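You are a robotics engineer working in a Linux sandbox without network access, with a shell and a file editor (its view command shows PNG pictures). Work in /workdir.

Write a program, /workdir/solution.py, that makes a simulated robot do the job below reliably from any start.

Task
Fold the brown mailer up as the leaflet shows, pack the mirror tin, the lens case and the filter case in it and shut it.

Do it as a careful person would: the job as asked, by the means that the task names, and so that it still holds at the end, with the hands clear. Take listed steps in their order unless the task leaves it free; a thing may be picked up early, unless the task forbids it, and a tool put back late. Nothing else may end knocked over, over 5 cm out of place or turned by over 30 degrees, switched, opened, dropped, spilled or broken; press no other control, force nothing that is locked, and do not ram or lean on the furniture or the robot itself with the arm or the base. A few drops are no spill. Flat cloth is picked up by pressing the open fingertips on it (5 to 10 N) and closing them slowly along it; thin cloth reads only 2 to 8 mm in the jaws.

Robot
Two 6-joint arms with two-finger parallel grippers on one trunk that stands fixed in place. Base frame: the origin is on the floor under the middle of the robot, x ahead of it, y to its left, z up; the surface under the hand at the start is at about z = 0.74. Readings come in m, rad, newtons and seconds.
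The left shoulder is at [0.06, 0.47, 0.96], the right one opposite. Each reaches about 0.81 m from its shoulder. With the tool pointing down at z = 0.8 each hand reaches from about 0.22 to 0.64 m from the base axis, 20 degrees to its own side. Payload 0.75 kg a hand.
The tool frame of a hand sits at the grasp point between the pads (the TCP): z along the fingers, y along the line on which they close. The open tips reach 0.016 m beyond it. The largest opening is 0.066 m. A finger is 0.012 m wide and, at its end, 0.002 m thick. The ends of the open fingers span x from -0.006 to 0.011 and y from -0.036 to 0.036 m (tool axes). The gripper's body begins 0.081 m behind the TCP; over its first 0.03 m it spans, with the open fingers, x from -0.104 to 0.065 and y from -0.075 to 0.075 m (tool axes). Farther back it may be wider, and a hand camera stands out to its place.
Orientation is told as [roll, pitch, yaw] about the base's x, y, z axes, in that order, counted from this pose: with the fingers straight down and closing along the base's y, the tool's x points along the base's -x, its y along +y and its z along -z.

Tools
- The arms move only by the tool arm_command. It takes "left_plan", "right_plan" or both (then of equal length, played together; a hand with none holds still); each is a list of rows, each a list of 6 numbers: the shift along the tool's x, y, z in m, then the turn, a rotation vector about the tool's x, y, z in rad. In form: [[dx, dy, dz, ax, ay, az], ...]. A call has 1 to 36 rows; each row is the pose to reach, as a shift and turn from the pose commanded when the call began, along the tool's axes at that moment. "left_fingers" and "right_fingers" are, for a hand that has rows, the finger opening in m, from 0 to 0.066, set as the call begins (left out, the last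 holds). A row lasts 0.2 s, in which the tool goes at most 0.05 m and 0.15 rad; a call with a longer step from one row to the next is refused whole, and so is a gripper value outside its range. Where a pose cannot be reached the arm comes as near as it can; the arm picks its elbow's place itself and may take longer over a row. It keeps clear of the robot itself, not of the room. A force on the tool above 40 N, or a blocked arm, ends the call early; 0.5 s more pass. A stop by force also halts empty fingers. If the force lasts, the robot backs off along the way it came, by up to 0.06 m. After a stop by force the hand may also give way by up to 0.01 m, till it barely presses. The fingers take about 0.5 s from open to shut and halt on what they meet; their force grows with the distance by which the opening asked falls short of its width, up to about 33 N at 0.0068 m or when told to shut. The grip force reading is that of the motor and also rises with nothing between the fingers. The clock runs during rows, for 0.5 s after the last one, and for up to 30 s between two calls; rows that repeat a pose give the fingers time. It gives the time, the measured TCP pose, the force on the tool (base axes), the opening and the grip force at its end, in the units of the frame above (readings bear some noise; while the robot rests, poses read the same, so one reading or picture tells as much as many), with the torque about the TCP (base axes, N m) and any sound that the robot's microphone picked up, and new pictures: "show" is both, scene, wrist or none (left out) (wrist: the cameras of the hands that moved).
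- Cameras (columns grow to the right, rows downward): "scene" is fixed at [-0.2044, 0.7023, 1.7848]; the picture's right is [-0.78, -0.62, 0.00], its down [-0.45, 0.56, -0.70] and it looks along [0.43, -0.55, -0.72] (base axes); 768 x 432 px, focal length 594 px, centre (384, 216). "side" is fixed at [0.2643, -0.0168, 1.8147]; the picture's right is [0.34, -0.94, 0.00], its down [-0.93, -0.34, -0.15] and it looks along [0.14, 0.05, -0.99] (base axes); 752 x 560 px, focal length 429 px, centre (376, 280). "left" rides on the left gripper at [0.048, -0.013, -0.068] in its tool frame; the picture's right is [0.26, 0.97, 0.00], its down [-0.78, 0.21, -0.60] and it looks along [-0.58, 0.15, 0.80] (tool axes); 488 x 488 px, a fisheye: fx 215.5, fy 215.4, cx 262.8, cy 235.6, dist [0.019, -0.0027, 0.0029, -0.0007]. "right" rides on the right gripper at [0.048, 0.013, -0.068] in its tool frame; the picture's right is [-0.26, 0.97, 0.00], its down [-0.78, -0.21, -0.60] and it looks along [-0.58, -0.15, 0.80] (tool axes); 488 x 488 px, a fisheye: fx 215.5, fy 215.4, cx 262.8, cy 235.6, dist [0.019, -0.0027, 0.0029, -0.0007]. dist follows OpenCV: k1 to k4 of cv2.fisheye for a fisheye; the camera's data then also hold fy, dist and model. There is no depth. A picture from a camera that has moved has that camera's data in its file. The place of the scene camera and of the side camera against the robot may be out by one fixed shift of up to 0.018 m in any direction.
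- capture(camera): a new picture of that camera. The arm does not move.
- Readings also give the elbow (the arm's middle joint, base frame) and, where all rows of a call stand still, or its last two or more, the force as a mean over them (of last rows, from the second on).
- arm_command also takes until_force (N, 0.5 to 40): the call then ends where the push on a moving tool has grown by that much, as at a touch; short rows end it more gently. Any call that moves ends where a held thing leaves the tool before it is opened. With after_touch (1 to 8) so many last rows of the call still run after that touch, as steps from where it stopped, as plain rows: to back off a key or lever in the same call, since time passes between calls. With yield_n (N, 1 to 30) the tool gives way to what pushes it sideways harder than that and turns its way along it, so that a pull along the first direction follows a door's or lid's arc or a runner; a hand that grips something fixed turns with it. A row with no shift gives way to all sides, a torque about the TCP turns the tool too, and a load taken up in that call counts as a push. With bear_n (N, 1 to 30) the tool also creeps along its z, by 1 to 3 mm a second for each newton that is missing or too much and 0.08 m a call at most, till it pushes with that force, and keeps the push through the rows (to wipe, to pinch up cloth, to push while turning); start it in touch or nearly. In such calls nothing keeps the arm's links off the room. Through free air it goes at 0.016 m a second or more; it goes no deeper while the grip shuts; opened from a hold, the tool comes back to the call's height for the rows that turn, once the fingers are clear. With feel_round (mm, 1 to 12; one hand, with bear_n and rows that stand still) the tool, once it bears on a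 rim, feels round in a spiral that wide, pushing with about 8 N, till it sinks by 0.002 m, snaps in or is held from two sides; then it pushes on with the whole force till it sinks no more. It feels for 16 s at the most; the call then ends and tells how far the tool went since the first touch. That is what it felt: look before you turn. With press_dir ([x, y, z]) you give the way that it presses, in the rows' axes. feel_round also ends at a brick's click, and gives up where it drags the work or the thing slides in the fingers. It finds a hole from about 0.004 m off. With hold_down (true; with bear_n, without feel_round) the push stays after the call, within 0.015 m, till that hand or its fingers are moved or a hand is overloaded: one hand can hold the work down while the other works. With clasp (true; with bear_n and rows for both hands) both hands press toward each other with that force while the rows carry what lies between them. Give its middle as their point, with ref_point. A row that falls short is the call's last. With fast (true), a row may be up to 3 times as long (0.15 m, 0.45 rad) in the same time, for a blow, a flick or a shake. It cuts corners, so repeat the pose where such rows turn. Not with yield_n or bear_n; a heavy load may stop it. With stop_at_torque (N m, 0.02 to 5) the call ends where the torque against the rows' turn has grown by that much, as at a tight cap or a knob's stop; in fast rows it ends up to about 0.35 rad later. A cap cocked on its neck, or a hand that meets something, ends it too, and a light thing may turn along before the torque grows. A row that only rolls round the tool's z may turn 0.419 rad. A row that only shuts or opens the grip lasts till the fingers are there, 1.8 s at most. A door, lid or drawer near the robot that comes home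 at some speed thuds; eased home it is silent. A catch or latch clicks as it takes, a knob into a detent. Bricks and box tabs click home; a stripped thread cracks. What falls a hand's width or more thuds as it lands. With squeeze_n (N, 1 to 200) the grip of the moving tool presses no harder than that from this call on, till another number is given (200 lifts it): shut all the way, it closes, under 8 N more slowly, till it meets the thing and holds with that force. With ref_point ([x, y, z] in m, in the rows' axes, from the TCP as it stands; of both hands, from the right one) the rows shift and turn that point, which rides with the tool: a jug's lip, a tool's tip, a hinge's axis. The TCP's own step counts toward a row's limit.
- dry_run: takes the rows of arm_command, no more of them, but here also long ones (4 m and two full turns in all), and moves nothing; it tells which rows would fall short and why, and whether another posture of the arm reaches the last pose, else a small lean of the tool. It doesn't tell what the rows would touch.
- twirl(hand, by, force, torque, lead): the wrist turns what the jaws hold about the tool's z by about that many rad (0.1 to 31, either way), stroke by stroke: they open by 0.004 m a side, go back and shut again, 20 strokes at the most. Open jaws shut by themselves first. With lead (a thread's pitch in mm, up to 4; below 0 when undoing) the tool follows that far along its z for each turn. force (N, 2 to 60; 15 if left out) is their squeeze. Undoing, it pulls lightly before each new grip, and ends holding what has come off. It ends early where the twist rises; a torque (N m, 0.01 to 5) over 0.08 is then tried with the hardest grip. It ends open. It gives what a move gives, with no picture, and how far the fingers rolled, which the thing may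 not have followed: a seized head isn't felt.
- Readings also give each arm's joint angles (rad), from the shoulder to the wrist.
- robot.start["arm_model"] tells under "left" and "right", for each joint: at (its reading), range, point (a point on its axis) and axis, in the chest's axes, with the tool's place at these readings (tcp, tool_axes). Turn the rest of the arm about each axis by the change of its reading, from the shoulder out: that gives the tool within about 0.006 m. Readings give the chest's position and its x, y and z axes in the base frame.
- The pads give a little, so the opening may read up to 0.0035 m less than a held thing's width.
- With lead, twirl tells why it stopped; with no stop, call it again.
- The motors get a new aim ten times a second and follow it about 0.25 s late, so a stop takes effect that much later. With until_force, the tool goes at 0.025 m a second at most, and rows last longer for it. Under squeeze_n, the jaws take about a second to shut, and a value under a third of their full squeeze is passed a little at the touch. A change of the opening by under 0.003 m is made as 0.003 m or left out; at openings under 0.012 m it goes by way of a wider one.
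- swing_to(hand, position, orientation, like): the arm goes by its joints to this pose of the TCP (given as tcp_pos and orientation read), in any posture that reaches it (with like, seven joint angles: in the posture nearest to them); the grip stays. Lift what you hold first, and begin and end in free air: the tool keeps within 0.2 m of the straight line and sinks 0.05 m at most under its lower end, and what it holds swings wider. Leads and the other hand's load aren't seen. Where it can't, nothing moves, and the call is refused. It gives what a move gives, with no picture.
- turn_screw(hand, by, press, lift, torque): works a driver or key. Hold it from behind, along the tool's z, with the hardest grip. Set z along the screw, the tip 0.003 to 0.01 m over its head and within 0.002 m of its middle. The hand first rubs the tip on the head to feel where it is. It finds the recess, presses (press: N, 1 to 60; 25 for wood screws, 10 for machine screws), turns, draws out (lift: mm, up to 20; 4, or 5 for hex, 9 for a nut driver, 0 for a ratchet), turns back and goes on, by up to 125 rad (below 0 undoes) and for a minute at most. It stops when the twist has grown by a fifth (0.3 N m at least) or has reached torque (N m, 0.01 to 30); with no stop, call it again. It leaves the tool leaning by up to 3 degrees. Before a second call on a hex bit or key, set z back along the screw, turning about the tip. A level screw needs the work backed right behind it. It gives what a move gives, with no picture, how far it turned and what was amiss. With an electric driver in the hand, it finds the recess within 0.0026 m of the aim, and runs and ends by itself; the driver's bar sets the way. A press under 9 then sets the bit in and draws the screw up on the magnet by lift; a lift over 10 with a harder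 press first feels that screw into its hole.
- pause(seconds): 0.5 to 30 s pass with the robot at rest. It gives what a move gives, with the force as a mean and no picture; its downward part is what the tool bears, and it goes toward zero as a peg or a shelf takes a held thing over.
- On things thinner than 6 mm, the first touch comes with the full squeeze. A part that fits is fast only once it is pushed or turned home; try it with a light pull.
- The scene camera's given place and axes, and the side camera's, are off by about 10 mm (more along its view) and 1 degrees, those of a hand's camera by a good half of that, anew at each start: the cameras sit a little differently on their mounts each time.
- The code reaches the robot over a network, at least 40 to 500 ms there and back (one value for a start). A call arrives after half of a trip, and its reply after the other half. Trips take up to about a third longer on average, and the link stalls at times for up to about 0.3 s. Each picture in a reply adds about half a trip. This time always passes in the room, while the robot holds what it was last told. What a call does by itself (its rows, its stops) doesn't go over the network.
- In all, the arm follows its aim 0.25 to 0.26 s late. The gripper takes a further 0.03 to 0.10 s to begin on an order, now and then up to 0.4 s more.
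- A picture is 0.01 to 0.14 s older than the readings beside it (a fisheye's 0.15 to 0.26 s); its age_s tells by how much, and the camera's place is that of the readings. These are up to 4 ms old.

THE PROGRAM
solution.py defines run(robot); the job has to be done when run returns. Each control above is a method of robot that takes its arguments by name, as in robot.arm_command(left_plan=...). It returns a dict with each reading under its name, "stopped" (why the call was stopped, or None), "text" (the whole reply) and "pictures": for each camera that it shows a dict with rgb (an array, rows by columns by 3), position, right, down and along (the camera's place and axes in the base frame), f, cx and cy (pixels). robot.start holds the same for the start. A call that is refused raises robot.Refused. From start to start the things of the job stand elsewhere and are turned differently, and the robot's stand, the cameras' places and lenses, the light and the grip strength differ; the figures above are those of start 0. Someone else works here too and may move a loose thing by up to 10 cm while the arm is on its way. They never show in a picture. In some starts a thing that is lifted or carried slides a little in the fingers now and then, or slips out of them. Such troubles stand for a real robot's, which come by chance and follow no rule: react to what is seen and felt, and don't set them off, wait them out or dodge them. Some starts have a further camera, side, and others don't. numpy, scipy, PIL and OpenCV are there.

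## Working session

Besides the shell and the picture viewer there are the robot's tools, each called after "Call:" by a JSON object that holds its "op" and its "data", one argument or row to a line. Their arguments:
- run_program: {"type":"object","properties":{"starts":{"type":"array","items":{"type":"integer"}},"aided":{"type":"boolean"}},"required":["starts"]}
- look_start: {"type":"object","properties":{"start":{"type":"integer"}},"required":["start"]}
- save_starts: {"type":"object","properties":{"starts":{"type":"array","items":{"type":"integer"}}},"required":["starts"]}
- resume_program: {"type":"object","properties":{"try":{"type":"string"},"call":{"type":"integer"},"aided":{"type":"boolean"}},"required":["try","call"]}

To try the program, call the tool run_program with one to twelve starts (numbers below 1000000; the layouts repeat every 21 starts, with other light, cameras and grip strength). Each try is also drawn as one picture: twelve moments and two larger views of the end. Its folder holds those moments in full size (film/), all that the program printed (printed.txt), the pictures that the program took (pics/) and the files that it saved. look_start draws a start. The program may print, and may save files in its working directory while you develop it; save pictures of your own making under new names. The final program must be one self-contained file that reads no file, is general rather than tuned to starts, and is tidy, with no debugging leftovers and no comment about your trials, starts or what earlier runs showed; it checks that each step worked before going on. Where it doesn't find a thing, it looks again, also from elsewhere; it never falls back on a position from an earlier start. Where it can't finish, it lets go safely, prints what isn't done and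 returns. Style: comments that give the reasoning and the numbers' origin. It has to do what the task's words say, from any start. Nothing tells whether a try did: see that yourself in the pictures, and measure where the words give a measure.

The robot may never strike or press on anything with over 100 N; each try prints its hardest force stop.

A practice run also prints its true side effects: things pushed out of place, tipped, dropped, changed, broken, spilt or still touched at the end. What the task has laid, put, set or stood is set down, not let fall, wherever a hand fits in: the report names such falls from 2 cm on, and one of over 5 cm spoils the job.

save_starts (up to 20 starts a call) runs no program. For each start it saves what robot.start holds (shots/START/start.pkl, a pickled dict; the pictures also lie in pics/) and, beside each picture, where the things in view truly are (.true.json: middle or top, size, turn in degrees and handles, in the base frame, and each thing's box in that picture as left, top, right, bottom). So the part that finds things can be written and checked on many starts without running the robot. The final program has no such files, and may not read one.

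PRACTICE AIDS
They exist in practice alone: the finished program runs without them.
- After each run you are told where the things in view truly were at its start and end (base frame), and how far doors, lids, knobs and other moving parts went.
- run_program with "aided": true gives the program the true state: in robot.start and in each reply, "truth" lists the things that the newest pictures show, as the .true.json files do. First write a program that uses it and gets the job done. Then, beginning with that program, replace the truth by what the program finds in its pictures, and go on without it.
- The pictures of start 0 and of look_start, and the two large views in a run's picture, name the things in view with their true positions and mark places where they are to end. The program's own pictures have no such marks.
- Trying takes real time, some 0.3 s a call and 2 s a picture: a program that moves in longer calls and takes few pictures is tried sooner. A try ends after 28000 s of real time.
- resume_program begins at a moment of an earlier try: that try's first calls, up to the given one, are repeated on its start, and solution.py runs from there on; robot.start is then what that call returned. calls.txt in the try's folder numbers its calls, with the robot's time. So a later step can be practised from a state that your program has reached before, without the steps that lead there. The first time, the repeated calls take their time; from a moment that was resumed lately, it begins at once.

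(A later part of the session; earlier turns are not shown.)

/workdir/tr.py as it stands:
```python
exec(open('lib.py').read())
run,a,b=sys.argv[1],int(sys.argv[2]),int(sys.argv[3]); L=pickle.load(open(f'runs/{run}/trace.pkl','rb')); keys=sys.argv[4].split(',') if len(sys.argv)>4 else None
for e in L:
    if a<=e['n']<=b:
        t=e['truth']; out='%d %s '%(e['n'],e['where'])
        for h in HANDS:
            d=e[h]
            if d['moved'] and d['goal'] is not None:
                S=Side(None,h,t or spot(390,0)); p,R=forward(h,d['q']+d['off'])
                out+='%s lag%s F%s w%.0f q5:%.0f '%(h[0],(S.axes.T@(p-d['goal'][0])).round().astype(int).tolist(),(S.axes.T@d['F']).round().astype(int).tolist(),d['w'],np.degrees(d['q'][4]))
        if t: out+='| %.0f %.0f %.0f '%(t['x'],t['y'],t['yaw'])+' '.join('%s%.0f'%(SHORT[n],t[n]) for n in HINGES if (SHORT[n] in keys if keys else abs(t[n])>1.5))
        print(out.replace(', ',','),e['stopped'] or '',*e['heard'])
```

```bash
cd /workdir && python3 tr.py 054_start0 119 126 f,b,l; python3 tr.py 054_start3 124 131 f,b,l; python3 tr.py 054_start11 103 110 f,b,l; python3 tr.py 054_start11 139 180 f,b,l,rfe,rbe,lfe,lbe | cut -d'|' -f2 | uniq | tr '\n' ';'; grep -n "def " dev/sk1.py dev/sk2.py
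```

```text
119 crease_front:913 r lag[1,0,0] F[6,-3,0] w66 q5:66 | 386 8 -90 f0 b81 l14 
120 crease_front:914 r lag[1,1,1] F[0,1,2] w66 q5:55 | 386 8 -90 f0 b81 l14 
121 crease_front:915 r lag[1,-1,-2] F[-4,-1,27] w66 q5:54 | 386 8 -90 f0 b81 l14 
122 crease_front:916 r lag[2,1,-1] F[-2,0,15] w60 q5:54 | 385 8 -90 f0 b81 l14 
123 crease_front:918 r lag[3,-1,-2] F[7,-6,21] w56 q5:91 | 385 8 -90 f35 b75 l14 
124 crease_front:919 r lag[3,0,-1] F[-5,2,5] w55 q5:66 | 386 8 -90 f12 b75 l14 
125 crease_front:920 r lag[1,1,-3] F[1,0,-3] w66 q5:73 | 389 10 -89 f12 b75 l13 
126 look:1243 l lag[0,1,1] F[-2,5,-1] w66 q5:45 r lag[1,0,-1] F[-1,4,-2] w66 q5:43 | 389 10 -89 f12 b75 l13 
124 crease_front:913 r lag[-1,-1,-3] F[6,-3,0] w66 q5:71 | 384 -7 -91 f0 b82 l9 
125 crease_front:914 r lag[1,1,0] F[-1,2,2] w66 q5:60 | 384 -7 -91 f0 b82 l9 
126 crease_front:915 r lag[1,-1,0] F[9,-6,25] w65 q5:59 | 385 -7 -91 f0 b82 l9 
127 crease_front:916 r lag[1,2,0] F[5,-3,26] w60 q5:59 | 384 -7 -91 f0 b82 l9 
128 crease_front:918 r lag[1,1,0] F[5,-5,21] w56 q5:96 | 384 -7 -91 f35 b79 l9 
129 crease_front:919 r lag[0,0,0] F[-6,4,5] w56 q5:70 | 384 -7 -91 f12 b79 l9 
130 crease_front:920 r lag[0,0,-4] F[1,-1,-3] w66 q5:78 | 387 -6 -91 f12 b78 l9 
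131 look:1243 l lag[-1,0,1] F[-2,5,-1] w66 q5:44 r lag[0,0,-2] F[-3,6,-1] w66 q5:47 | 387 -6 -91 f12 b78 l9 
103 crease_front:913 r lag[2,1,1] F[7,-3,0] w66 q5:69 | 379 -3 -89 f0 b84 l6 
104 crease_front:914 r lag[2,0,-1] F[0,1,1] w66 q5:58 | 379 -3 -89 f0 b84 l6 
105 crease_front:915 r lag[0,0,0] F[1,-1,29] w66 q5:57 | 379 -3 -89 f0 b84 l6 
106 crease_front:916 r lag[1,2,-1] F[2,-1,19] w61 q5:57 | 378 -3 -89 f1 b84 l6 
107 crease_front:918 r lag[1,1,0] F[0,0,20] w56 q5:94 | 378 -3 -89 f35 b81 l6 
108 crease_front:919 r lag[1,0,0] F[-7,3,4] w55 q5:69 | 378 -3 -89 f13 b81 l6 
109 crease_front:920 r lag[0,-1,-1] F[1,1,-2] w66 q5:77 | 381 -2 -89 f13 b80 l6 
110 look:1243 l lag[-1,0,0] F[-2,4,-2] w66 q5:46 r lag[0,2,1] F[-2,4,-1] w66 q5:46 | 381 -2 -89 f13 b80 l6 
 385 -3 -89 f92 b80 l6 lfe-26 lbe-10 rfe-26 rbe-10 ; 385 -3 -88 f86 b79 l5 lfe-26 lbe-10 rfe-26 rbe-10 ; 385 -4 -88 f86 b79 l5 lfe-26 lbe-10 rfe-26 rbe-10 ; 390 -1 -87 f77 b78 l5 lfe-26 lbe-10 rfe-30 rbe-10 ; 391 0 -87 f83 b78 l5 lfe-26 lbe-10 rfe116 rbe-10 ; 391 -1 -87 f79 b78 l5 lfe-26 lbe-10 rfe127 rbe-10 ; 391 -1 -87 f79 b78 l5 lfe-26 lbe-10 rfe146 rbe-10 ; 391 -1 -87 f79 b78 l5 lfe-26 lbe-10 rfe162 rbe-10 ; 390 -2 -87 f84 b78 l5 lfe-26 lbe-10 rfe172 rbe-10 ; 390 -2 -87 f81 b78 l5 lfe-26 lbe-10 rfe96 rbe-10 ; 390 -2 -87 f81 b79 l5 lfe-26 lbe-10 rfe96 rbe-7 ; 390 -2 -87 f81 b79 l5 lfe-26 lbe-10 rfe96 rbe105 ; 389 -3 -88 f81 b80 l5 lfe-26 lbe-10 rfe96 rbe109 ; 389 -3 -88 f81 b80 l3 lfe-26 lbe-10 rfe96 rbe130 ; 388 -4 -89 f81 b80 l3 lfe-26 lbe-10 rfe96 rbe152 ; 387 -4 -90 f81 b82 l-1 lfe-26 lbe-10 rfe96 rbe172 ; 387 -4 -90 f81 b80 l-1 lfe-26 lbe-10 rfe96 rbe96 ; 386 -4 -90 f81 b80 l4 lfe-26 lbe-10 rfe96 rbe96 ; 387 -4 -90 f81 b80 l4 lfe-26 lbe-10 rfe96 rbe96 ; 393 -8 -92 f79 b80 l4 lfe-38 lbe-10 rfe96 rbe96 ; 394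 -9 -92 f82 b80 l4 lfe113 lbe-10 rfe96 rbe96 ; 394 -9 -92 f77 b80 l4 lfe123 lbe-10 rfe96 rbe96 ; 394 -9 -92 f77 b80 l4 lfe146 lbe-10 rfe96 rbe96 ; 394 -9 -92 f76 b80 l4 lfe163 lbe-10 rfe96 rbe96 ; 392 -6 -91 f84 b80 l4 lfe172 lbe-10 rfe96 rbe96 ; 392 -6 -91 f82 b80 l4 lfe97 lbe-10 rfe96 rbe96 ; 392 -6 -91 f82 b80 l4 lfe97 lbe-6 rfe96 rbe96 ; 392 -6 -91 f82 b80 l4 lfe97 lbe105 rfe96 rbe96 ; 391 -6 -91 f82 b80 l4 lfe97 lbe110 rfe96 rbe96 ; 390 -5 -90 f82 b81 l2 lfe97 lbe132 rfe96 rbe96 ; 389 -5 -90 f82 b81 l3 lfe97 lbe148 rfe96 rbe96 ; 388 -4 -89 f82 b82 l-0 lfe97 lbe172 rfe96 rbe96 ; 388 -4 -89 f82 b78 l-0 lfe97 lbe96 rfe96 rbe96 ; 387 -5 -89 f82 b78 l4 lfe97 lbe96 rfe96 rbe96 ;dev/sk1.py:3:def wall_pt(sg, x, th, r, d=4.):
dev/sk1.py:5:def nick(F, hinge, out, r, top, E, f=8., off=-33, z=0):
dev/sk1.py:12:def press(b, G, at, H, f=18., off=0.):
dev/sk1.py:14:def shot(b, *cams):
dev/sk1.py:16:def at(b): print('AT', N0 + len(b.log))
dev/sk1.py:18:def lift_pose(F, t, f=2.):
dev/sk1.py:21:def shift(b, box, goal):
dev/sk1.py:26:def lever(b, F, hinge, out, r, R, top, f=20., squeeze=15):
dev/sk1.py:36:def front_pose(F, t, f=3., out=0.):
dev/sk1.py:40:def ear_pose(F, sg, wall, a, w, rho=33., f=0.):
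dev/sk1.py:46:def ear(b, F, sg, wall, a0=0):
dev/sk1.py:53:def side_pose(F, t, top, inner, r, el, w, f=0., down=0.):
dev/sk1.py:60:def hold_front(b, G, wall=88, f=12, x=50):
dev/sk1.py:63:def leave_front(b, G, x=50):
dev/sk1.py:66:def heard(b): return any('click' in l[2].get('text', '') for l in b.log[-2:])
dev/sk1.py:67:def side_up(b, F, G):
dev/sk1.py:79:    def roll(a, f=6):
dev/sk2.py:1:def lid_pt(x, phi, s, d=0.):
dev/sk2.py:4:def flap_pt(x, phi, tau, r, d=0.):
dev/sk2.py:7:def hold_corner(b, G, f=20):
dev/sk2.py:10:def leave_corner(b, G):
dev/sk2.py:12:def tuck_pose(F, phi, tau, x=62): return F(flap_pt(x, phi, tau, 35), Rx(np.radians(phi + tau)) @ aim(0, 12, 180))
dev/sk2.py:13:def tuck(b, F, phi=0, top=106):
dev/sk2.py:18:def wing_pose(F, phi, a, w, rho=33., f=0.):
dev/sk2.py:21:def wing(b, F, phi=0, top=155):
dev/sk2.py:29:def shut_pose(F, phi, tau, w, f=0., drag=0., r=32., gap=3.):
dev/sk2.py:33:def lid_pose(F, phi, w, f=0., s=62.):
```

```bash
cd /workdir && cat dev/sk1.py; cat fake.py; cat u7.py
```

```text
TRAVEL = dict(joint=True, step=.045, turn=.14, free=True)
UP = A([0, 0, 1.])
def wall_pt(sg, x, th, r, d=4.):
    c, s = cs(th); return [x, sg * (51.5 + r * c + d * s), 1.5 + r * s - d * c]
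def nick(F, hinge, out, r, top, E, f=8., off=-33, z=0):
    """pad against the free edge of a flat flap, then along its arc"""
    o = A([*out, 0.]); H = A([*hinge, z])
    W = [F(H + o * (r + 8), E, off, -2.5 * UP)] * 2 + [F(H + o * r, E, off, -2.5 * UP - 3 * o)] + [F(H + o * r, E, off, -2.5 * UP - f * o)] * 2 + [F(H + o * r, E, off, -f * o)]
    for t in np.linspace(0, top, int(top / 5) + 1)[1:]:
        c, s = cs(t); W.append(F(H + o * (r * c + 1.5 * s) + UP * r * s, E, off, -f * (o * c + UP * s)))
    return W
def press(b, G, at, H, f=18., off=0.):
    b.mv(**{G.h: [G([*at, 16], H, off), G([*at, 5], H, off), G([*at, 5], H, off, -f * UP)]}, step=.015)
def shot(b, *cams):
    for c in cams: b.call('capture', camera=c)
def at(b): print('AT', N0 + len(b.log))
LIFT = A([(0, 94, 29, 0), (7, 92, 28, 6), (14, 86, 24, 11), (22, 78, 18, 18), (35, 72, 10, 28), (70, 72, 6, 56), (90, 72, 0, 75), (110, 72, -8, 85), (130, 72, -14, 92), (145, 72, -20, 95), (155, 72, -24, 95)])
def lift_pose(F, t, f=2.):
    x, el, k = (np.interp(t, LIFT[:, 0], LIFT[:, i]) for i in (1, 2, 3)); c, s = cs(t)
    return F(wall_pt(1, x, t, 115, 0), Rx(np.radians(k)) @ aim(0, el, 90), -33, [0, -f * s, f * c])
def shift(b, box, goal):
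    H = aim(0, 55, 0); S = lambda u, z, f=0: {h: Side(box + (goal - box) * u, h)([125, 0, z], H, 0, -f * UP) for h in HANDS}
    b.mv(**S(0, 70), left_fingers=0., right_fingers=0., **TRAVEL)
    W = [S(0, 16), S(0, 5), S(0, 5, 7), S(0, 5, 7), S(.5, 5, 7), S(1, 5, 7), S(1, 5, 7), S(1, 5), S(1, 70)]
    b.mv(**{h: [w[h] for w in W] for h in HANDS}, step=.012)
def lever(b, F, hinge, out, r, R, top, f=20., squeeze=15):
    """R: upright hand; one tip stands inside the crease, the other takes the flap's edge"""
    h = F.h; o = A([*out, 0.]); k = np.sign(o @ R[:, 1]); H = A([*hinge, 0.]); a = min(8., (66 - r) / 2); E = lambda t: rv(np.cross(UP, o) * np.radians(t)) @ R
    P = lambda z, t, f=0: F(H - o * a + UP * z, E(t), -33 * k, -f * UP)
    b.mv(**{h: P(100, 2), h + '_fingers': .066}, **TRAVEL); b.mv(**{h: P(25, 2)}, step=.03); b.mv(**{h: P(9, 2)}, hold=1); tell(b, F, 'over', -33 * k)
    b.mv(**{h: [P(3, 2.2), P(3, 2.2, f)]}, hold=1, step=.005); tell(b, F, 'land', -33 * k)
    b.mv(**{h: P(3, 2.2, f), h + '_fingers': r / 1000 - .004}, hold=5, squeeze_n=squeeze); w = b.last[h + '_grip_width'] * 500; tell(b, F, 'shut%.0f' % b.last[h + '_finger_force'], -w * k)
    b.mv(**{h: F(H - o * (a - 33 + w) + 3 * UP, E(-top), -w * k, -f * UP)}, turn=.06, hold=3); tell(b, F, 'lever%.0f' % b.last[h + '_finger_force'], -w * k)
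    b.mv(**{h: F(H - o * (a - 33 + w) + 3 * UP, E(-top / 3), -w * k, -f / 2 * UP)}, turn=.1)
    b.mv(**{h: [P(3, -top / 3), P(3, -top / 3), P(60, -top / 3)], h + '_fingers': .066}, squeeze_n=200); tell(b, F, 'up', -33 * k)
def front_pose(F, t, f=3., out=0.):
    c, s = cs(t); E = Rx(np.radians(np.interp(t, (30, 80, 100, 170), (15, 12, 12, 25)))) @ aim(0, 78, 0); under = np.interp(t, (12, 45), (10, 8))
    p = A([-30, -51.5 - (57.7 * c + 1.5 * s) - out + under * .22, 57.7 * s - under]) if t <= 85 else A(wall_pt(-1, -30, t, 48, 1.5)) + [0, 0, 1.3]
    return F(p, E, 33 if t < 100 else 12, f * np.interp(t, (12, 40), (0, 1)) * A([0, s, c]) + f * np.interp(t, (45, 80), (1.7, 0)) * A([0, c, -s]))
def ear_pose(F, sg, wall, a, w, rho=33., f=0.):
    """the inner finger of a hand from the side on the ear's outer face; a=None: both fingers about wall and ear"""
    M = Rx(np.radians(sg * (wall - 90))); z, R = (36, aim(0, 26, 0)) if sg > 0 else (22, aim(3, 48, 0)); o = A([0, sg * 51.5, 1.5])
    if a is None: return F(o + M @ [63, -sg * 1.5, z], M @ R)
    c, s = cs(a); gap = np.interp(a, (-30, 25, 60, 130, 170), (14, 5, 2, 1.5, 1.5)) + (sg < 0) * np.interp(a, (0, 40, 90, 150), (1, 4, 1, 0))
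    return F(o + M @ [90 + rho * c + gap * s, sg * (-rho * s + gap * c), z], M @ R, sg * w / 2, f * A([-s, -sg * c, 0]))
def ear(b, F, sg, wall, a0=0):
    h = F.h; w = 54; P = lambda a, f=0, **k: ear_pose(F, sg, wall, a, w, f=f, **k); S = P(a0 - 12)
    out = lambda P, d, z=0: (P[0] - P[1][:, 2] * d + UP * z, P[1])
    b.mv(**{h: out(S, .06, .03), h + '_fingers': w / 1000}, **TRAVEL); b.mv(**{h: S})
    for T in ((10, 30, 50, 70, 90), (110, 130, 150)): b.mv(**{h: [P(a, 1.5) for a in T]}, step=.01); tell(b, F, 'ear', sg * w / 2)
    C = P(None); b.mv(**{h: C, h + '_fingers': .002}, step=.007, hold=8, squeeze_n=15); tell(b, F, 'pinch')
    b.mv(**{h: [C, C, P(130), P(110), P(90), out(P(80), .06)], h + '_fingers': w / 1000}, step=.012, squeeze_n=200); tell(b, F, 'free')
def side_pose(F, t, top, inner, r, el, w, f=0., down=0.):
    """the inner finger's tip on the inner wall, r from its crease"""
    d = lambda a: A(cs(a)); a = t + top + inner
    p = A([93.4, 1.5]) + 57.9 * d(t) + 7.1 * d(t + top) + r * d(a) + np.interp(a, (13, 75, 130, 170), (7, 3.7, 3.7, 1.5)) * d(a - 90)
    n = d(a + 90)
    return F([p[0], -12, p[1]], Rx(np.radians(np.interp(t + top, (0, 60, 80, 95), (0, 12, 12, 25)))) @ aim(0, el, 90), w / 2, f * A([n[0], 0, n[1]]) - down * UP)
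HOLD = aim(0, 60, 0)
def hold_front(b, G, wall=88, f=12, x=50):
    g = G.h; P = lambda z, f=0, y=-51.5: G([x + (z - 42) * .3, y, z], HOLD, 0, -f * UP); y = wall_pt(-1, 0, wall, 42, 0)[1]
    b.mv(**{g: [G([170, -80, 110], HOLD), P(76, 0, -80)], g + '_fingers': .03}, **TRAVEL); b.mv(**{g: [P(70, 0, y), P(42, 0, y)]}); b.mv(**{g: P(42), g + '_fingers': 0.}, hold=4, squeeze_n=200); b.mv(**{g: P(42, f)}, hold=1); tell(b, G, 'hold')
def leave_front(b, G, x=50):
    g = G.h; P = lambda z, y=0: G([x + (z - 42) * .3, -51.5 + y, z], HOLD)
    b.mv(**{g: P(42)}, hold=1); b.mv(**{g: P(42), g + '_fingers': .03}, hold=2); b.mv(**{g: [P(72), P(75, -30), G([170, -75, 110], HOLD)]}, step=.03)
def heard(b): return any('click' in l[2].get('text', '') for l in b.log[-2:])
def side_up(b, F, G):
    h = F.h; P = lambda *a, **k: side_pose(F, *a, **k); S = F([221, -15, 3.5], aim(0, 50, 90))
    b.mv(**{h: (S[0] + .07 * UP, S[1]), h + '_fingers': 0.}, **TRAVEL); b.mv(**{h: S}, step=.02)
    b.mv(**{h: [F([209, -15, 3.5], aim(0, 50, 90)), F([204, -15, 14], aim(0, 50, 90), 0, [-2, 0, 1]), P(0, 7, 38, 45, 50, 0, 2)]}, step=.006)
    b.mv(**{h: [P(t, 7, i, 45, el, 0, 2) for t, i, el in ((8, 36, 50), (16, 32, 50), (26, 28, 50), (36, 26, 50), (47, 25, 55), (58, 25, 62), (70, 25, 72), (82, 25, 76), (92, 25, 78))]}, step=.012); tell(b, F, 'lift')
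    b.mv(**{h: [P(t, 3, 15, 45, el, 0) for t, el in ((75, 68), (55, 52), (30, 42))]}, step=.025); b.mv(**{h: P(30, 3, 15, 17, 40, 40), h + '_fingers': .040})
    b.mv(**{h: [P(t, 5, 20, 17, el, 40, 1.5) for t, el in ((45, 43), (60, 53), (75, 68), (91, 80))]}, step=.008); tell(b, F, 'stand', 20)
    b.mv(**{h: [P(91, top, inner, 18, el, 40, 2, 2) for top, inner, el in ((35, 28, 85), (60, 34, 88), (85, 42, 90))]}, step=.005); tell(b, F, 'top', 20); at(b)
    R = Rx(np.radians(23)) @ aim(0, 90, 90)
    for z, w in ((36, 36), (24, 34), (13, 32)): b.mv(**{h: F([83 + (36 - z) / 23, -8, z], R), h + '_fingers': w / 1000}, step=.005)
    tell(b, F, 'wipe'); b.mv(**{h: F([90, -8, 12], R), h + '_fingers': 0.}, step=.002, hold=5, squeeze_n=14); tell(b, F, 'low'); at(b)
    leave_front(b, G)
    def roll(a, f=6):
        M = Ry(-np.radians(a)); return F(A([93., -8, 53]) + M @ A([-3, 0, -4]), M @ R, 0, -f * UP)
    b.mv(**{h: F([87, -8, 13], R), h + '_fingers': .02}, hold=2, squeeze_n=200); b.mv(**{h: F([88, -8, 49], R)}, step=.008, hold=1)
    b.mv(**{h: roll(0, 0), h + '_fingers': 0.}, hold=8, squeeze_n=17); tell(b, F, 'high')
    for a in (8, 14, 20, 26, 32):
        b.mv(**{h: roll(a)}, turn=.04, hold=1); tell(b, F, 'roll%d' % a)
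        if heard(b): print('click'); break
    b.mv(**{h: roll(a, 0), h + '_fingers': .034}, hold=3, squeeze_n=200); b.mv(**{h: [roll(10, 0), F([90, -25, 95], R), F([170, -25, 110], R)]}); tell(b, F, 'off')
exec(open('lib.py').read())
import traceback
from scipy.spatial import cKDTree
def hexa(c, n):
    U = np.stack(np.meshgrid(*[np.linspace(0, 1, k) for k in n], indexing='ij'), -1).reshape(-1, 3); U = U[((U == 0) | (U == 1)).any(1)]
    r = A(c[0]) * (1 - U[:, 2:]) + A(c[1]) * U[:, 2:]
    return np.c_[r[:, 0] + (r[:, 1] - r[:, 0]) * U[:, 0], r[:, 2] + (r[:, 3] - r[:, 2]) * U[:, 1], r[:, 4]]
_hp={}
def hand_parts(h, w):
    if (h,w) in _hp: return _hp[h,w]
    g = w/2; s = MIRROR[h]; P = {}
    f = np.vstack([hexa(((-1.2, 8.5, g, g + 2.2, 16), (-17.2, 18, g + 4.3, g + 21.4, -30)), (4, 3, 14)), hexa(((-17.2, 18, g + 4.3, g + 21.4, -30), (-27, 30, g + 7, g + 33, -60)), (7, 5, 7)), hexa(((-27, 30, g + 7, g + 33, -60), (-22, 22, g + 5, g + 36, -81)), (7, 5, 4))])
    P['f+'] = f; P['f-'] = f * [1, -1, 1]
    P['rail'] = hexa(((-32, 28, -75, 75, -81), (-32, 28, -75, 75, -113)), (8, 18, 5))
    P['body'] = hexa(((-30, 30, -35, 35, -113), (-30, 30, -35, 35, -215)), (6, 6, 9))
    P['d405'] = np.vstack([hexa(((-104, -62, -22, 22, -100), (-98, -56, -22, 22, -138)), (6, 6, 5)), hexa(((-62, -30, -14, 14, -115), (-62, -30, -14, 14, -140)), (4, 3, 3))])
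    P['fish'] = hexa(((36, 65, 13 * s - 14, 13 * s + 14, -62), (36, 65, 13 * s - 14, 13 * s + 14, -92)), (5, 5, 5))
    _hp[h,w]=(np.vstack(list(P.values())),sum([[k]*len(v) for k,v in P.items()],[])); return _hp[h,w]
def cloud(h,pose,w): P,n=hand_parts(h,round(w)); return pose[0]+P@pose[1].T,n
def to_mailer(state,W):
    R,t=placed(state); L=np.einsum('pni,pij->pnj',W[None]-t[:,None],R); d=(np.einsum('pnj,pkj->pnk',L,PLANES[...,:3])-PLANES[:,None,:,3]).max(2)
    p,i=np.unravel_index(d.argmin(),d.shape); return d[p,i],list(PANELS)[p],i
class Fake:
    class Refused(Exception): pass
    def __init__(s,poses):
        s.pose=dict(poses); s.w={h:66. for h in HANDS}; s.t=0; s.rec=[]; s.start=s.reply(); s.grip=None
    def reply(s):
        r=dict(stopped=None,text='',time_s=s.t,pictures={})
        for h in HANDS: r[h+'_joint angles']=np.insert(inverse(h,*s.pose[h]),2,0); r[h+'_grip_width']=s.w[h]/1e3
        return r
    def pause(s,seconds): s.t+=seconds; return s.reply()
    def arm_command(s,**k):
        st=[f for f in traceback.extract_stack() if f.name not in('call','play','move','go','arm_command','<module>')]; fr=st[-1]
        base=dict(s.pose); H=[h for h in HANDS if h+'_plan' in k]; n=len(k[H[0]+'_plan']); assert n<=36
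        for h in H:
            if h+'_fingers' in k: s.w[h]=k[h+'_fingers']*1e3 if (k[h+'_fingers']>0 or not s.grip) else s.grip
        rows=[]
        for i in range(n):
            for h in H:
                r=A(k[h+'_plan'][i]); new=(base[h][0]+base[h][1]@r[:3]*1e3,base[h][1]@rot(r[3:])); d=strides([s.pose[h],new])[0]; assert d[0]<50 and d[1]<.15,d
                s.pose[h]=new
            rows.append(dict(s.pose))
        s.t+=n*.2+.8; s.rec.append((fr.name,fr.lineno,H,rows,dict(s.w))); return s.reply()
def fake_rig(place,pose=None):
    ps={h:Side(None,h,place).tip(*(pose or HOME))[:2] for h in HANDS}; f=Fake(ps); rig=Rig(f)
    for h in HANDS: rig.take_over(h); rig.arms[h].slack=lambda q:(np.zeros(6),np.full(6,1e-9))
    return f,rig
def report(f,states,lim=4,tips=False):
    for name,line,H,rows,w in f.rec:
        out={}
        def worst(k,d,txt):
            if k not in out or d<out[k][0]: out[k]=(d,txt)
        for row in rows:
            C={h:cloud(h,row[h],w[h]) for h in HANDS}
            d=cKDTree(C['left'][0]).query(C['right'][0],distance_upper_bound=30)[0].min()
            if d<20: worst('hands',d,'')
            for h in H:
                W,n=C[h]; q=inverse(h,*row[h]); far=np.linalg.norm(W-row[h][0],axis=1)>w[h]/2+22
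                if q[4]<.22: worst(h[0]+'sing',np.degrees(q[4]),'')
                m=np.min([q-JOINT_LOW,JOINT_HIGH-q])
                if m<.1: worst(h[0]+'lim',np.degrees(m),'')
                if W[far,2].min()-TABLE<lim: worst(h[0]+'table',W[far,2].min()-TABLE,n[np.flatnonzero(far)[W[far,2].argmin()]])
                d=np.maximum(W[:,0]-180,W[:,2]-830).min()
                if d<15: worst(h[0]+'stand',d,'')
                for j,S in enumerate(states):
                    d,p,i=to_mailer(S,W)
                    if d<lim: worst('%s%d'%(h[0],j),d,'%s/%s@%.0f'%(n[i],p,16-((W[i]-row[h][0])@row[h][1])[2]))
        if out: print(' ',name,line,'|'.join('%s %.0f %s'%(k,*v) for k,v in out.items()))
def check(step,hand,before,after,lim=4):
    f,rig=fake_rig(before); step(Side(rig,hand,before),Side(rig,OTHER[hand],before),before)
    rig.move({h:Side(rig,h,before).tip(*HOME) for h in HANDS},dict.fromkeys(HANDS,66),travel=True)
    print(step.__name__,hand,'%.0fs'%f.t); report(f,[before,after],lim)
exec(open('fake.py').read())
STIFFNESS=STIFFNESS*1e6
def pictures(self,poses):
    self.rig.move(poses, dict.fromkeys(poses, OPEN), travel=True, hold=2); return [None]*len(poses)
Job.pictures=pictures; Job.locate=lambda s,n,v:s.things[n]; Grip.holds=lambda s,x:True
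def job_at(m,pose=OVERVIEW):
    f,rig=fake_rig(WORK_SPOT,pose); j=Job(f); j.rig=rig; j.mailer=dict(m); return f,j
for s in range(20):
    T=start_truth(s); m=T['brown mailer']; m=flat_mailer(m['centre'][0]*1e3,m['centre'][1]*1e3,m['yaw']); f,j=job_at(m); print(s,end=" ")
    j.things={n:A([T[n]['centre'][0]*1e3,T[n]['centre'][1]*1e3,T[n]['yaw']]) for n in THINGS}
    for pose in OUTLOOKS+[OVERVIEW]: j.pictures_from(WORK_SPOT,pose)
    def tour():
      try: j.calibrate()
      except AttributeError: pass
    pass
    j.park('lens case',A([400,400.])); j.park('filter case',A([380,-380.])); j.look(); j.lay_square(); j.look()
    report(f,[],-9)
f,j=job_at(folded(4),HOME); j.things={'mirror tin':A([330,420,0]),'lens case':A([500,380,30]),'filter case':A([380,-380,0])}; j.pack(); print('pack',f.t); report(f,[folded(4)],5)
```

```bash
cd /workdir && ls dev; grep -n "19, *19\|-90)" dev/e_*.py | head -20
```

```text
base.py
cal.py
cam.py
ctl.py
e.py
e1.py
e10.py
e11.py
e2.py
e3.py
e4.py
e5.py
e6.py
e7.py
e8.py
e9.py
e_shut.py
f1.py
flat.py
frame.py
model.py
sk0.py
sk1.py
sk2.py
```

```bash
cd /workdir && ls runs/036_start9 runs/037_start9 | head -30; grep -rn "19, 19\|19,19" dev/*.py runs/03[3-7]_start9/*.py 2>/dev/null | cut -c1-420 | head
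```

```text
runs/036_start9:
calls.txt
film
film.png
log.pkl
printed.txt
solution.py

runs/037_start9:
calls.txt
film
film.png
log.pkl
printed.txt
solution.py
runs/036_start9/solution.py:560:        b.mv(**{g: G([90, 19, 19], E2, 0, -12 * UP)}, step=.004, turn=.06, hold=1); tell(b, G, 'square'); at(b)
runs/037_start9/solution.py:559:        b.mv(**{g: G([90, 19, 19], E2, 0, -12 * UP)}, step=.004, turn=.06, hold=1); tell(b, G, 'square'); at(b)
```

```bash
cd /workdir && sed -n 545,580p runs/037_start9/solution.py | cut -c1-330; cat runs/036_start9/printed.txt | cut -c1-260 | head -30
```

```text
    b.mv(**{G.h: [G([25, -12, 5], aim(0, 62, 0)), G([60, -12, 80], aim(0, 62, 0)), G([130, -12, 110], aim(0, 62, 0))]})
    b.mv(**{h: P(91, 85, 50, 20, 90, 26, 2, 2), h + '_fingers': .026}, hold=1); tell(b, F, 'narrow', 11); at(b)
    R = Rx(.2) @ aim(0, 90, 90)
    for z, w in ((36, 26), (27, 22), (20, 17)): b.mv(**{h: F([95 - w / 2, -15, z], R, 0, -4 * UP), h + '_fingers': w / 1000}, step=.005); tell(b, F, 'wipe', w / 2)
    C = F([89.9, -15, 18], R, 0, -4 * UP)
    b.mv(**{h: C, h + '_fingers': 0.}, hold=5); tell(b, F, 'pinch'); at(b)
    b.mv(**{h: C[:2], h + '_fingers': .03}, hold=3); tell(b, F, 'let go')
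def run(robot):
    b = Rig(robot, STATE); see = lambda: see_true(b)
    try:
        h = 'right'; box = true_box(b); F = Side(box, h); G = Side(box, OTHER[h]); F.c[2] -= .002 * (h == 'right'); g = G.h
        P = lambda *a, **k: side_pose(F, *a, **k); E = Rx(np.radians(16)) @ aim(0, 90, -90); E2 = Rx(np.radians(30)) @ aim(0, 90, -90)
        b.mv(**{g: G([90, 26, 28], E, 0, [0, 5, -7])})
        b.mv(**{h: [P(t, 5, 20, 17, el, 40, 1.5) for t, el in ((45, 43), (60, 53), (75, 68), (90, 80))]}, step=.008); tell(b, F, 'stand', 20)
        b.mv(**{g: G([90, 19, 19], E2, 0, -12 * UP)}, step=.004, turn=.06, hold=1); tell(b, G, 'square'); at(b)
        for top, inner, el in ((35, 28, 85), (60, 34, 88), (85, 42, 90)): b.mv(**{h: P(90, top, inner, 18, el, 40, 2, 2)}, step=.005); tell(b, F, 'top', 20)
        at(b)
    finally: b.save()
grip l [89 26 28] lag [-1  0  0] F [-4  3 -2] w2 bw=73 lbe=89 lfe=89 rfe=89 riw=17 row=40 rwt=1 ([-2, 0, 2], -87.0, 0) 
square l [91 18 18] lag [ 1 -1 -1] F [-3  0 13] w2 bw=93 lbe=88 lfe=89 low=1 rfe=89 riw=17 row=40 rwt=1 ([0, 1, 1], -87.0, 0) 
AT 179
stand r [ 96 -13  83] lag [7 2 0] F [15 -7  6] w38 lbe=89 lfe=89 low=2 rbe=89 rfe=89 riw=16 rlw=91 row=86 rwt=2 ([-2, 2, 4], -87.0, 0) 
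top r [ 80 -11  79] lag [5 4 4] F [10 -3  9] w39 lbe=89 lfe=89 low=2 rbe=90 rfe=91 riw=25 rlw=170 row=90 rwt=13 ([-5, 5, 3], -87.0, 0) 
top r [ 73 -11  73] lag [ 3  4 10] F [11 -6 17] w39 lbe=89 lfe=89 low=2 rbe=91 rfe=91 riw=25 rlw=172 row=90 rwt=40 ([-5, 5, 3], -87.0, 0) 
top r [ 71 -11  71] lag [ 0  4 21] F [ 15 -11  25] w38 lbe=89 lfe=89 low=1 rbe=98 rfe=92 riw=15 rlw=172 row=91 rwt=52 ([-5, 5, 3], -87.0, 0) 
AT 183
```

```bash
cd /workdir && python3 tr.py 054_start0 104 109 b,l,rbe,rw; python3 tr.py 054_start11 89 93 b,l,rbe,rw; python3 tr.py 054_start15 105 108 b,l,rbe,rw;  python3 tr.py 054_start0 141 146 f,rfe; python3 tr.py 054_start3 146 151 f,rfe
```

```text
104 fold_back:899 r lag[-1,1,2] F[1,-4,2] w66 q5:66 | 319 7 -91 b39 l1 rbe0 rw19 
105 fold_back:900 r lag[-1,0,0] F[3,-3,3] w66 q5:59 | 319 7 -91 b39 l1 rbe0 rw19 
106 fold_back:902 r lag[-1,3,3] F[2,-2,8] w66 q5:68 | 318 7 -91 b39 l31 rbe-5 rw19 
107 fold_back:903 | 318 7 -91 b39 l30 rbe-12 rw19 
108 fold_back:904 r lag[0,-1,-2] F[2,0,-3] w66 q5:72 | 318 7 -91 b84 l14 rbe-1 rw19 
109 fold_back:905 r lag[-2,0,-3] F[-2,3,-5] w66 q5:79 | 318 7 -91 b84 l14 rbe-1 rw19 
89 fold_back:900 r lag[1,2,-1] F[1,-3,2] w66 q5:62 | 307 -1 -90 b39 l1 rbe0 rw16 
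90 fold_back:902 r lag[-1,11,8] F[7,2,13] w66 q5:72 | 307 -1 -90 b39 l20 rbe-5 rw16 
91 fold_back:903 | 307 -1 -90 b39 l11 rbe-24 rw16 
92 fold_back:904 r lag[0,-1,-1] F[0,-1,-3] w66 q5:75 | 307 -1 -90 b88 l6 rbe-11 rw16 
93 fold_back:905 r lag[0,0,0] F[-2,3,-4] w66 q5:82 | 307 -1 -90 b88 l6 rbe-11 rw16 
105 fold_back:900 r lag[0,1,0] F[2,-3,2] w66 q5:61 | 323 -2 -92 b39 l1 rbe0 rw16 
106 fold_back:902 r lag[-2,4,3] F[2,-1,7] w66 q5:70 | 323 -2 -92 b39 l32 rbe-4 rw16 
107 fold_back:903 | 323 -2 -92 b39 l33 rbe-12 rw16 
108 fold_back:904 r lag[0,1,0] F[0,0,-3] w66 q5:74 | 323 -2 -92 b83 l16 rbe-1 rw16 
141 fold_front:949 r lag[0,2,-1] F[5,-2,1] w24 q5:44 | 391 11 -88 f44 rfe0 
142 fold_front:950 r lag[0,1,2] F[-2,1,1] w24 q5:39 | 391 11 -88 f44 rfe0 
143 fold_front:951 r lag[-1,-3,13] F[12,-12,22] w24 q5:37 | 396 12 -86 f144 rfe-11 
144 fold_front:952 | 396 12 -86 f153 rfe-46 
145 fold_front:953 r lag[1,-1,-2] F[1,-1,-3] w24 q5:53 | 396 12 -86 f91 rfe-24 
146 holding_flat:831 l lag[-1,-1,-1] F[-2,3,-2] w66 q5:37 | 395 11 -87 f91 rfe-24 
146 fold_front:949 r lag[1,-2,1] F[5,-3,0] w24 q5:47 | 391 -5 -88 f42 rfe1 
147 fold_front:950 r lag[-1,-1,1] F[-2,0,2] w24 q5:42 | 391 -5 -88 f42 rfe1 
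148 fold_front:951 r lag[-4,-2,14] F[11,-11,22] w25 q5:41 | 397 -3 -87 f143 rfe-10 
149 fold_front:952 | 397 -3 -87 f151 rfe-40 
150 fold_front:953 r lag[0,0,-1] F[0,-1,-3] w24 q5:57 | 397 -3 -87 f90 rfe-20 
151 holding_flat:831 l lag[-3,1,2] F[-2,3,-1] w66 q5:35 | 396 -4 -87 f90 rfe-20 
```

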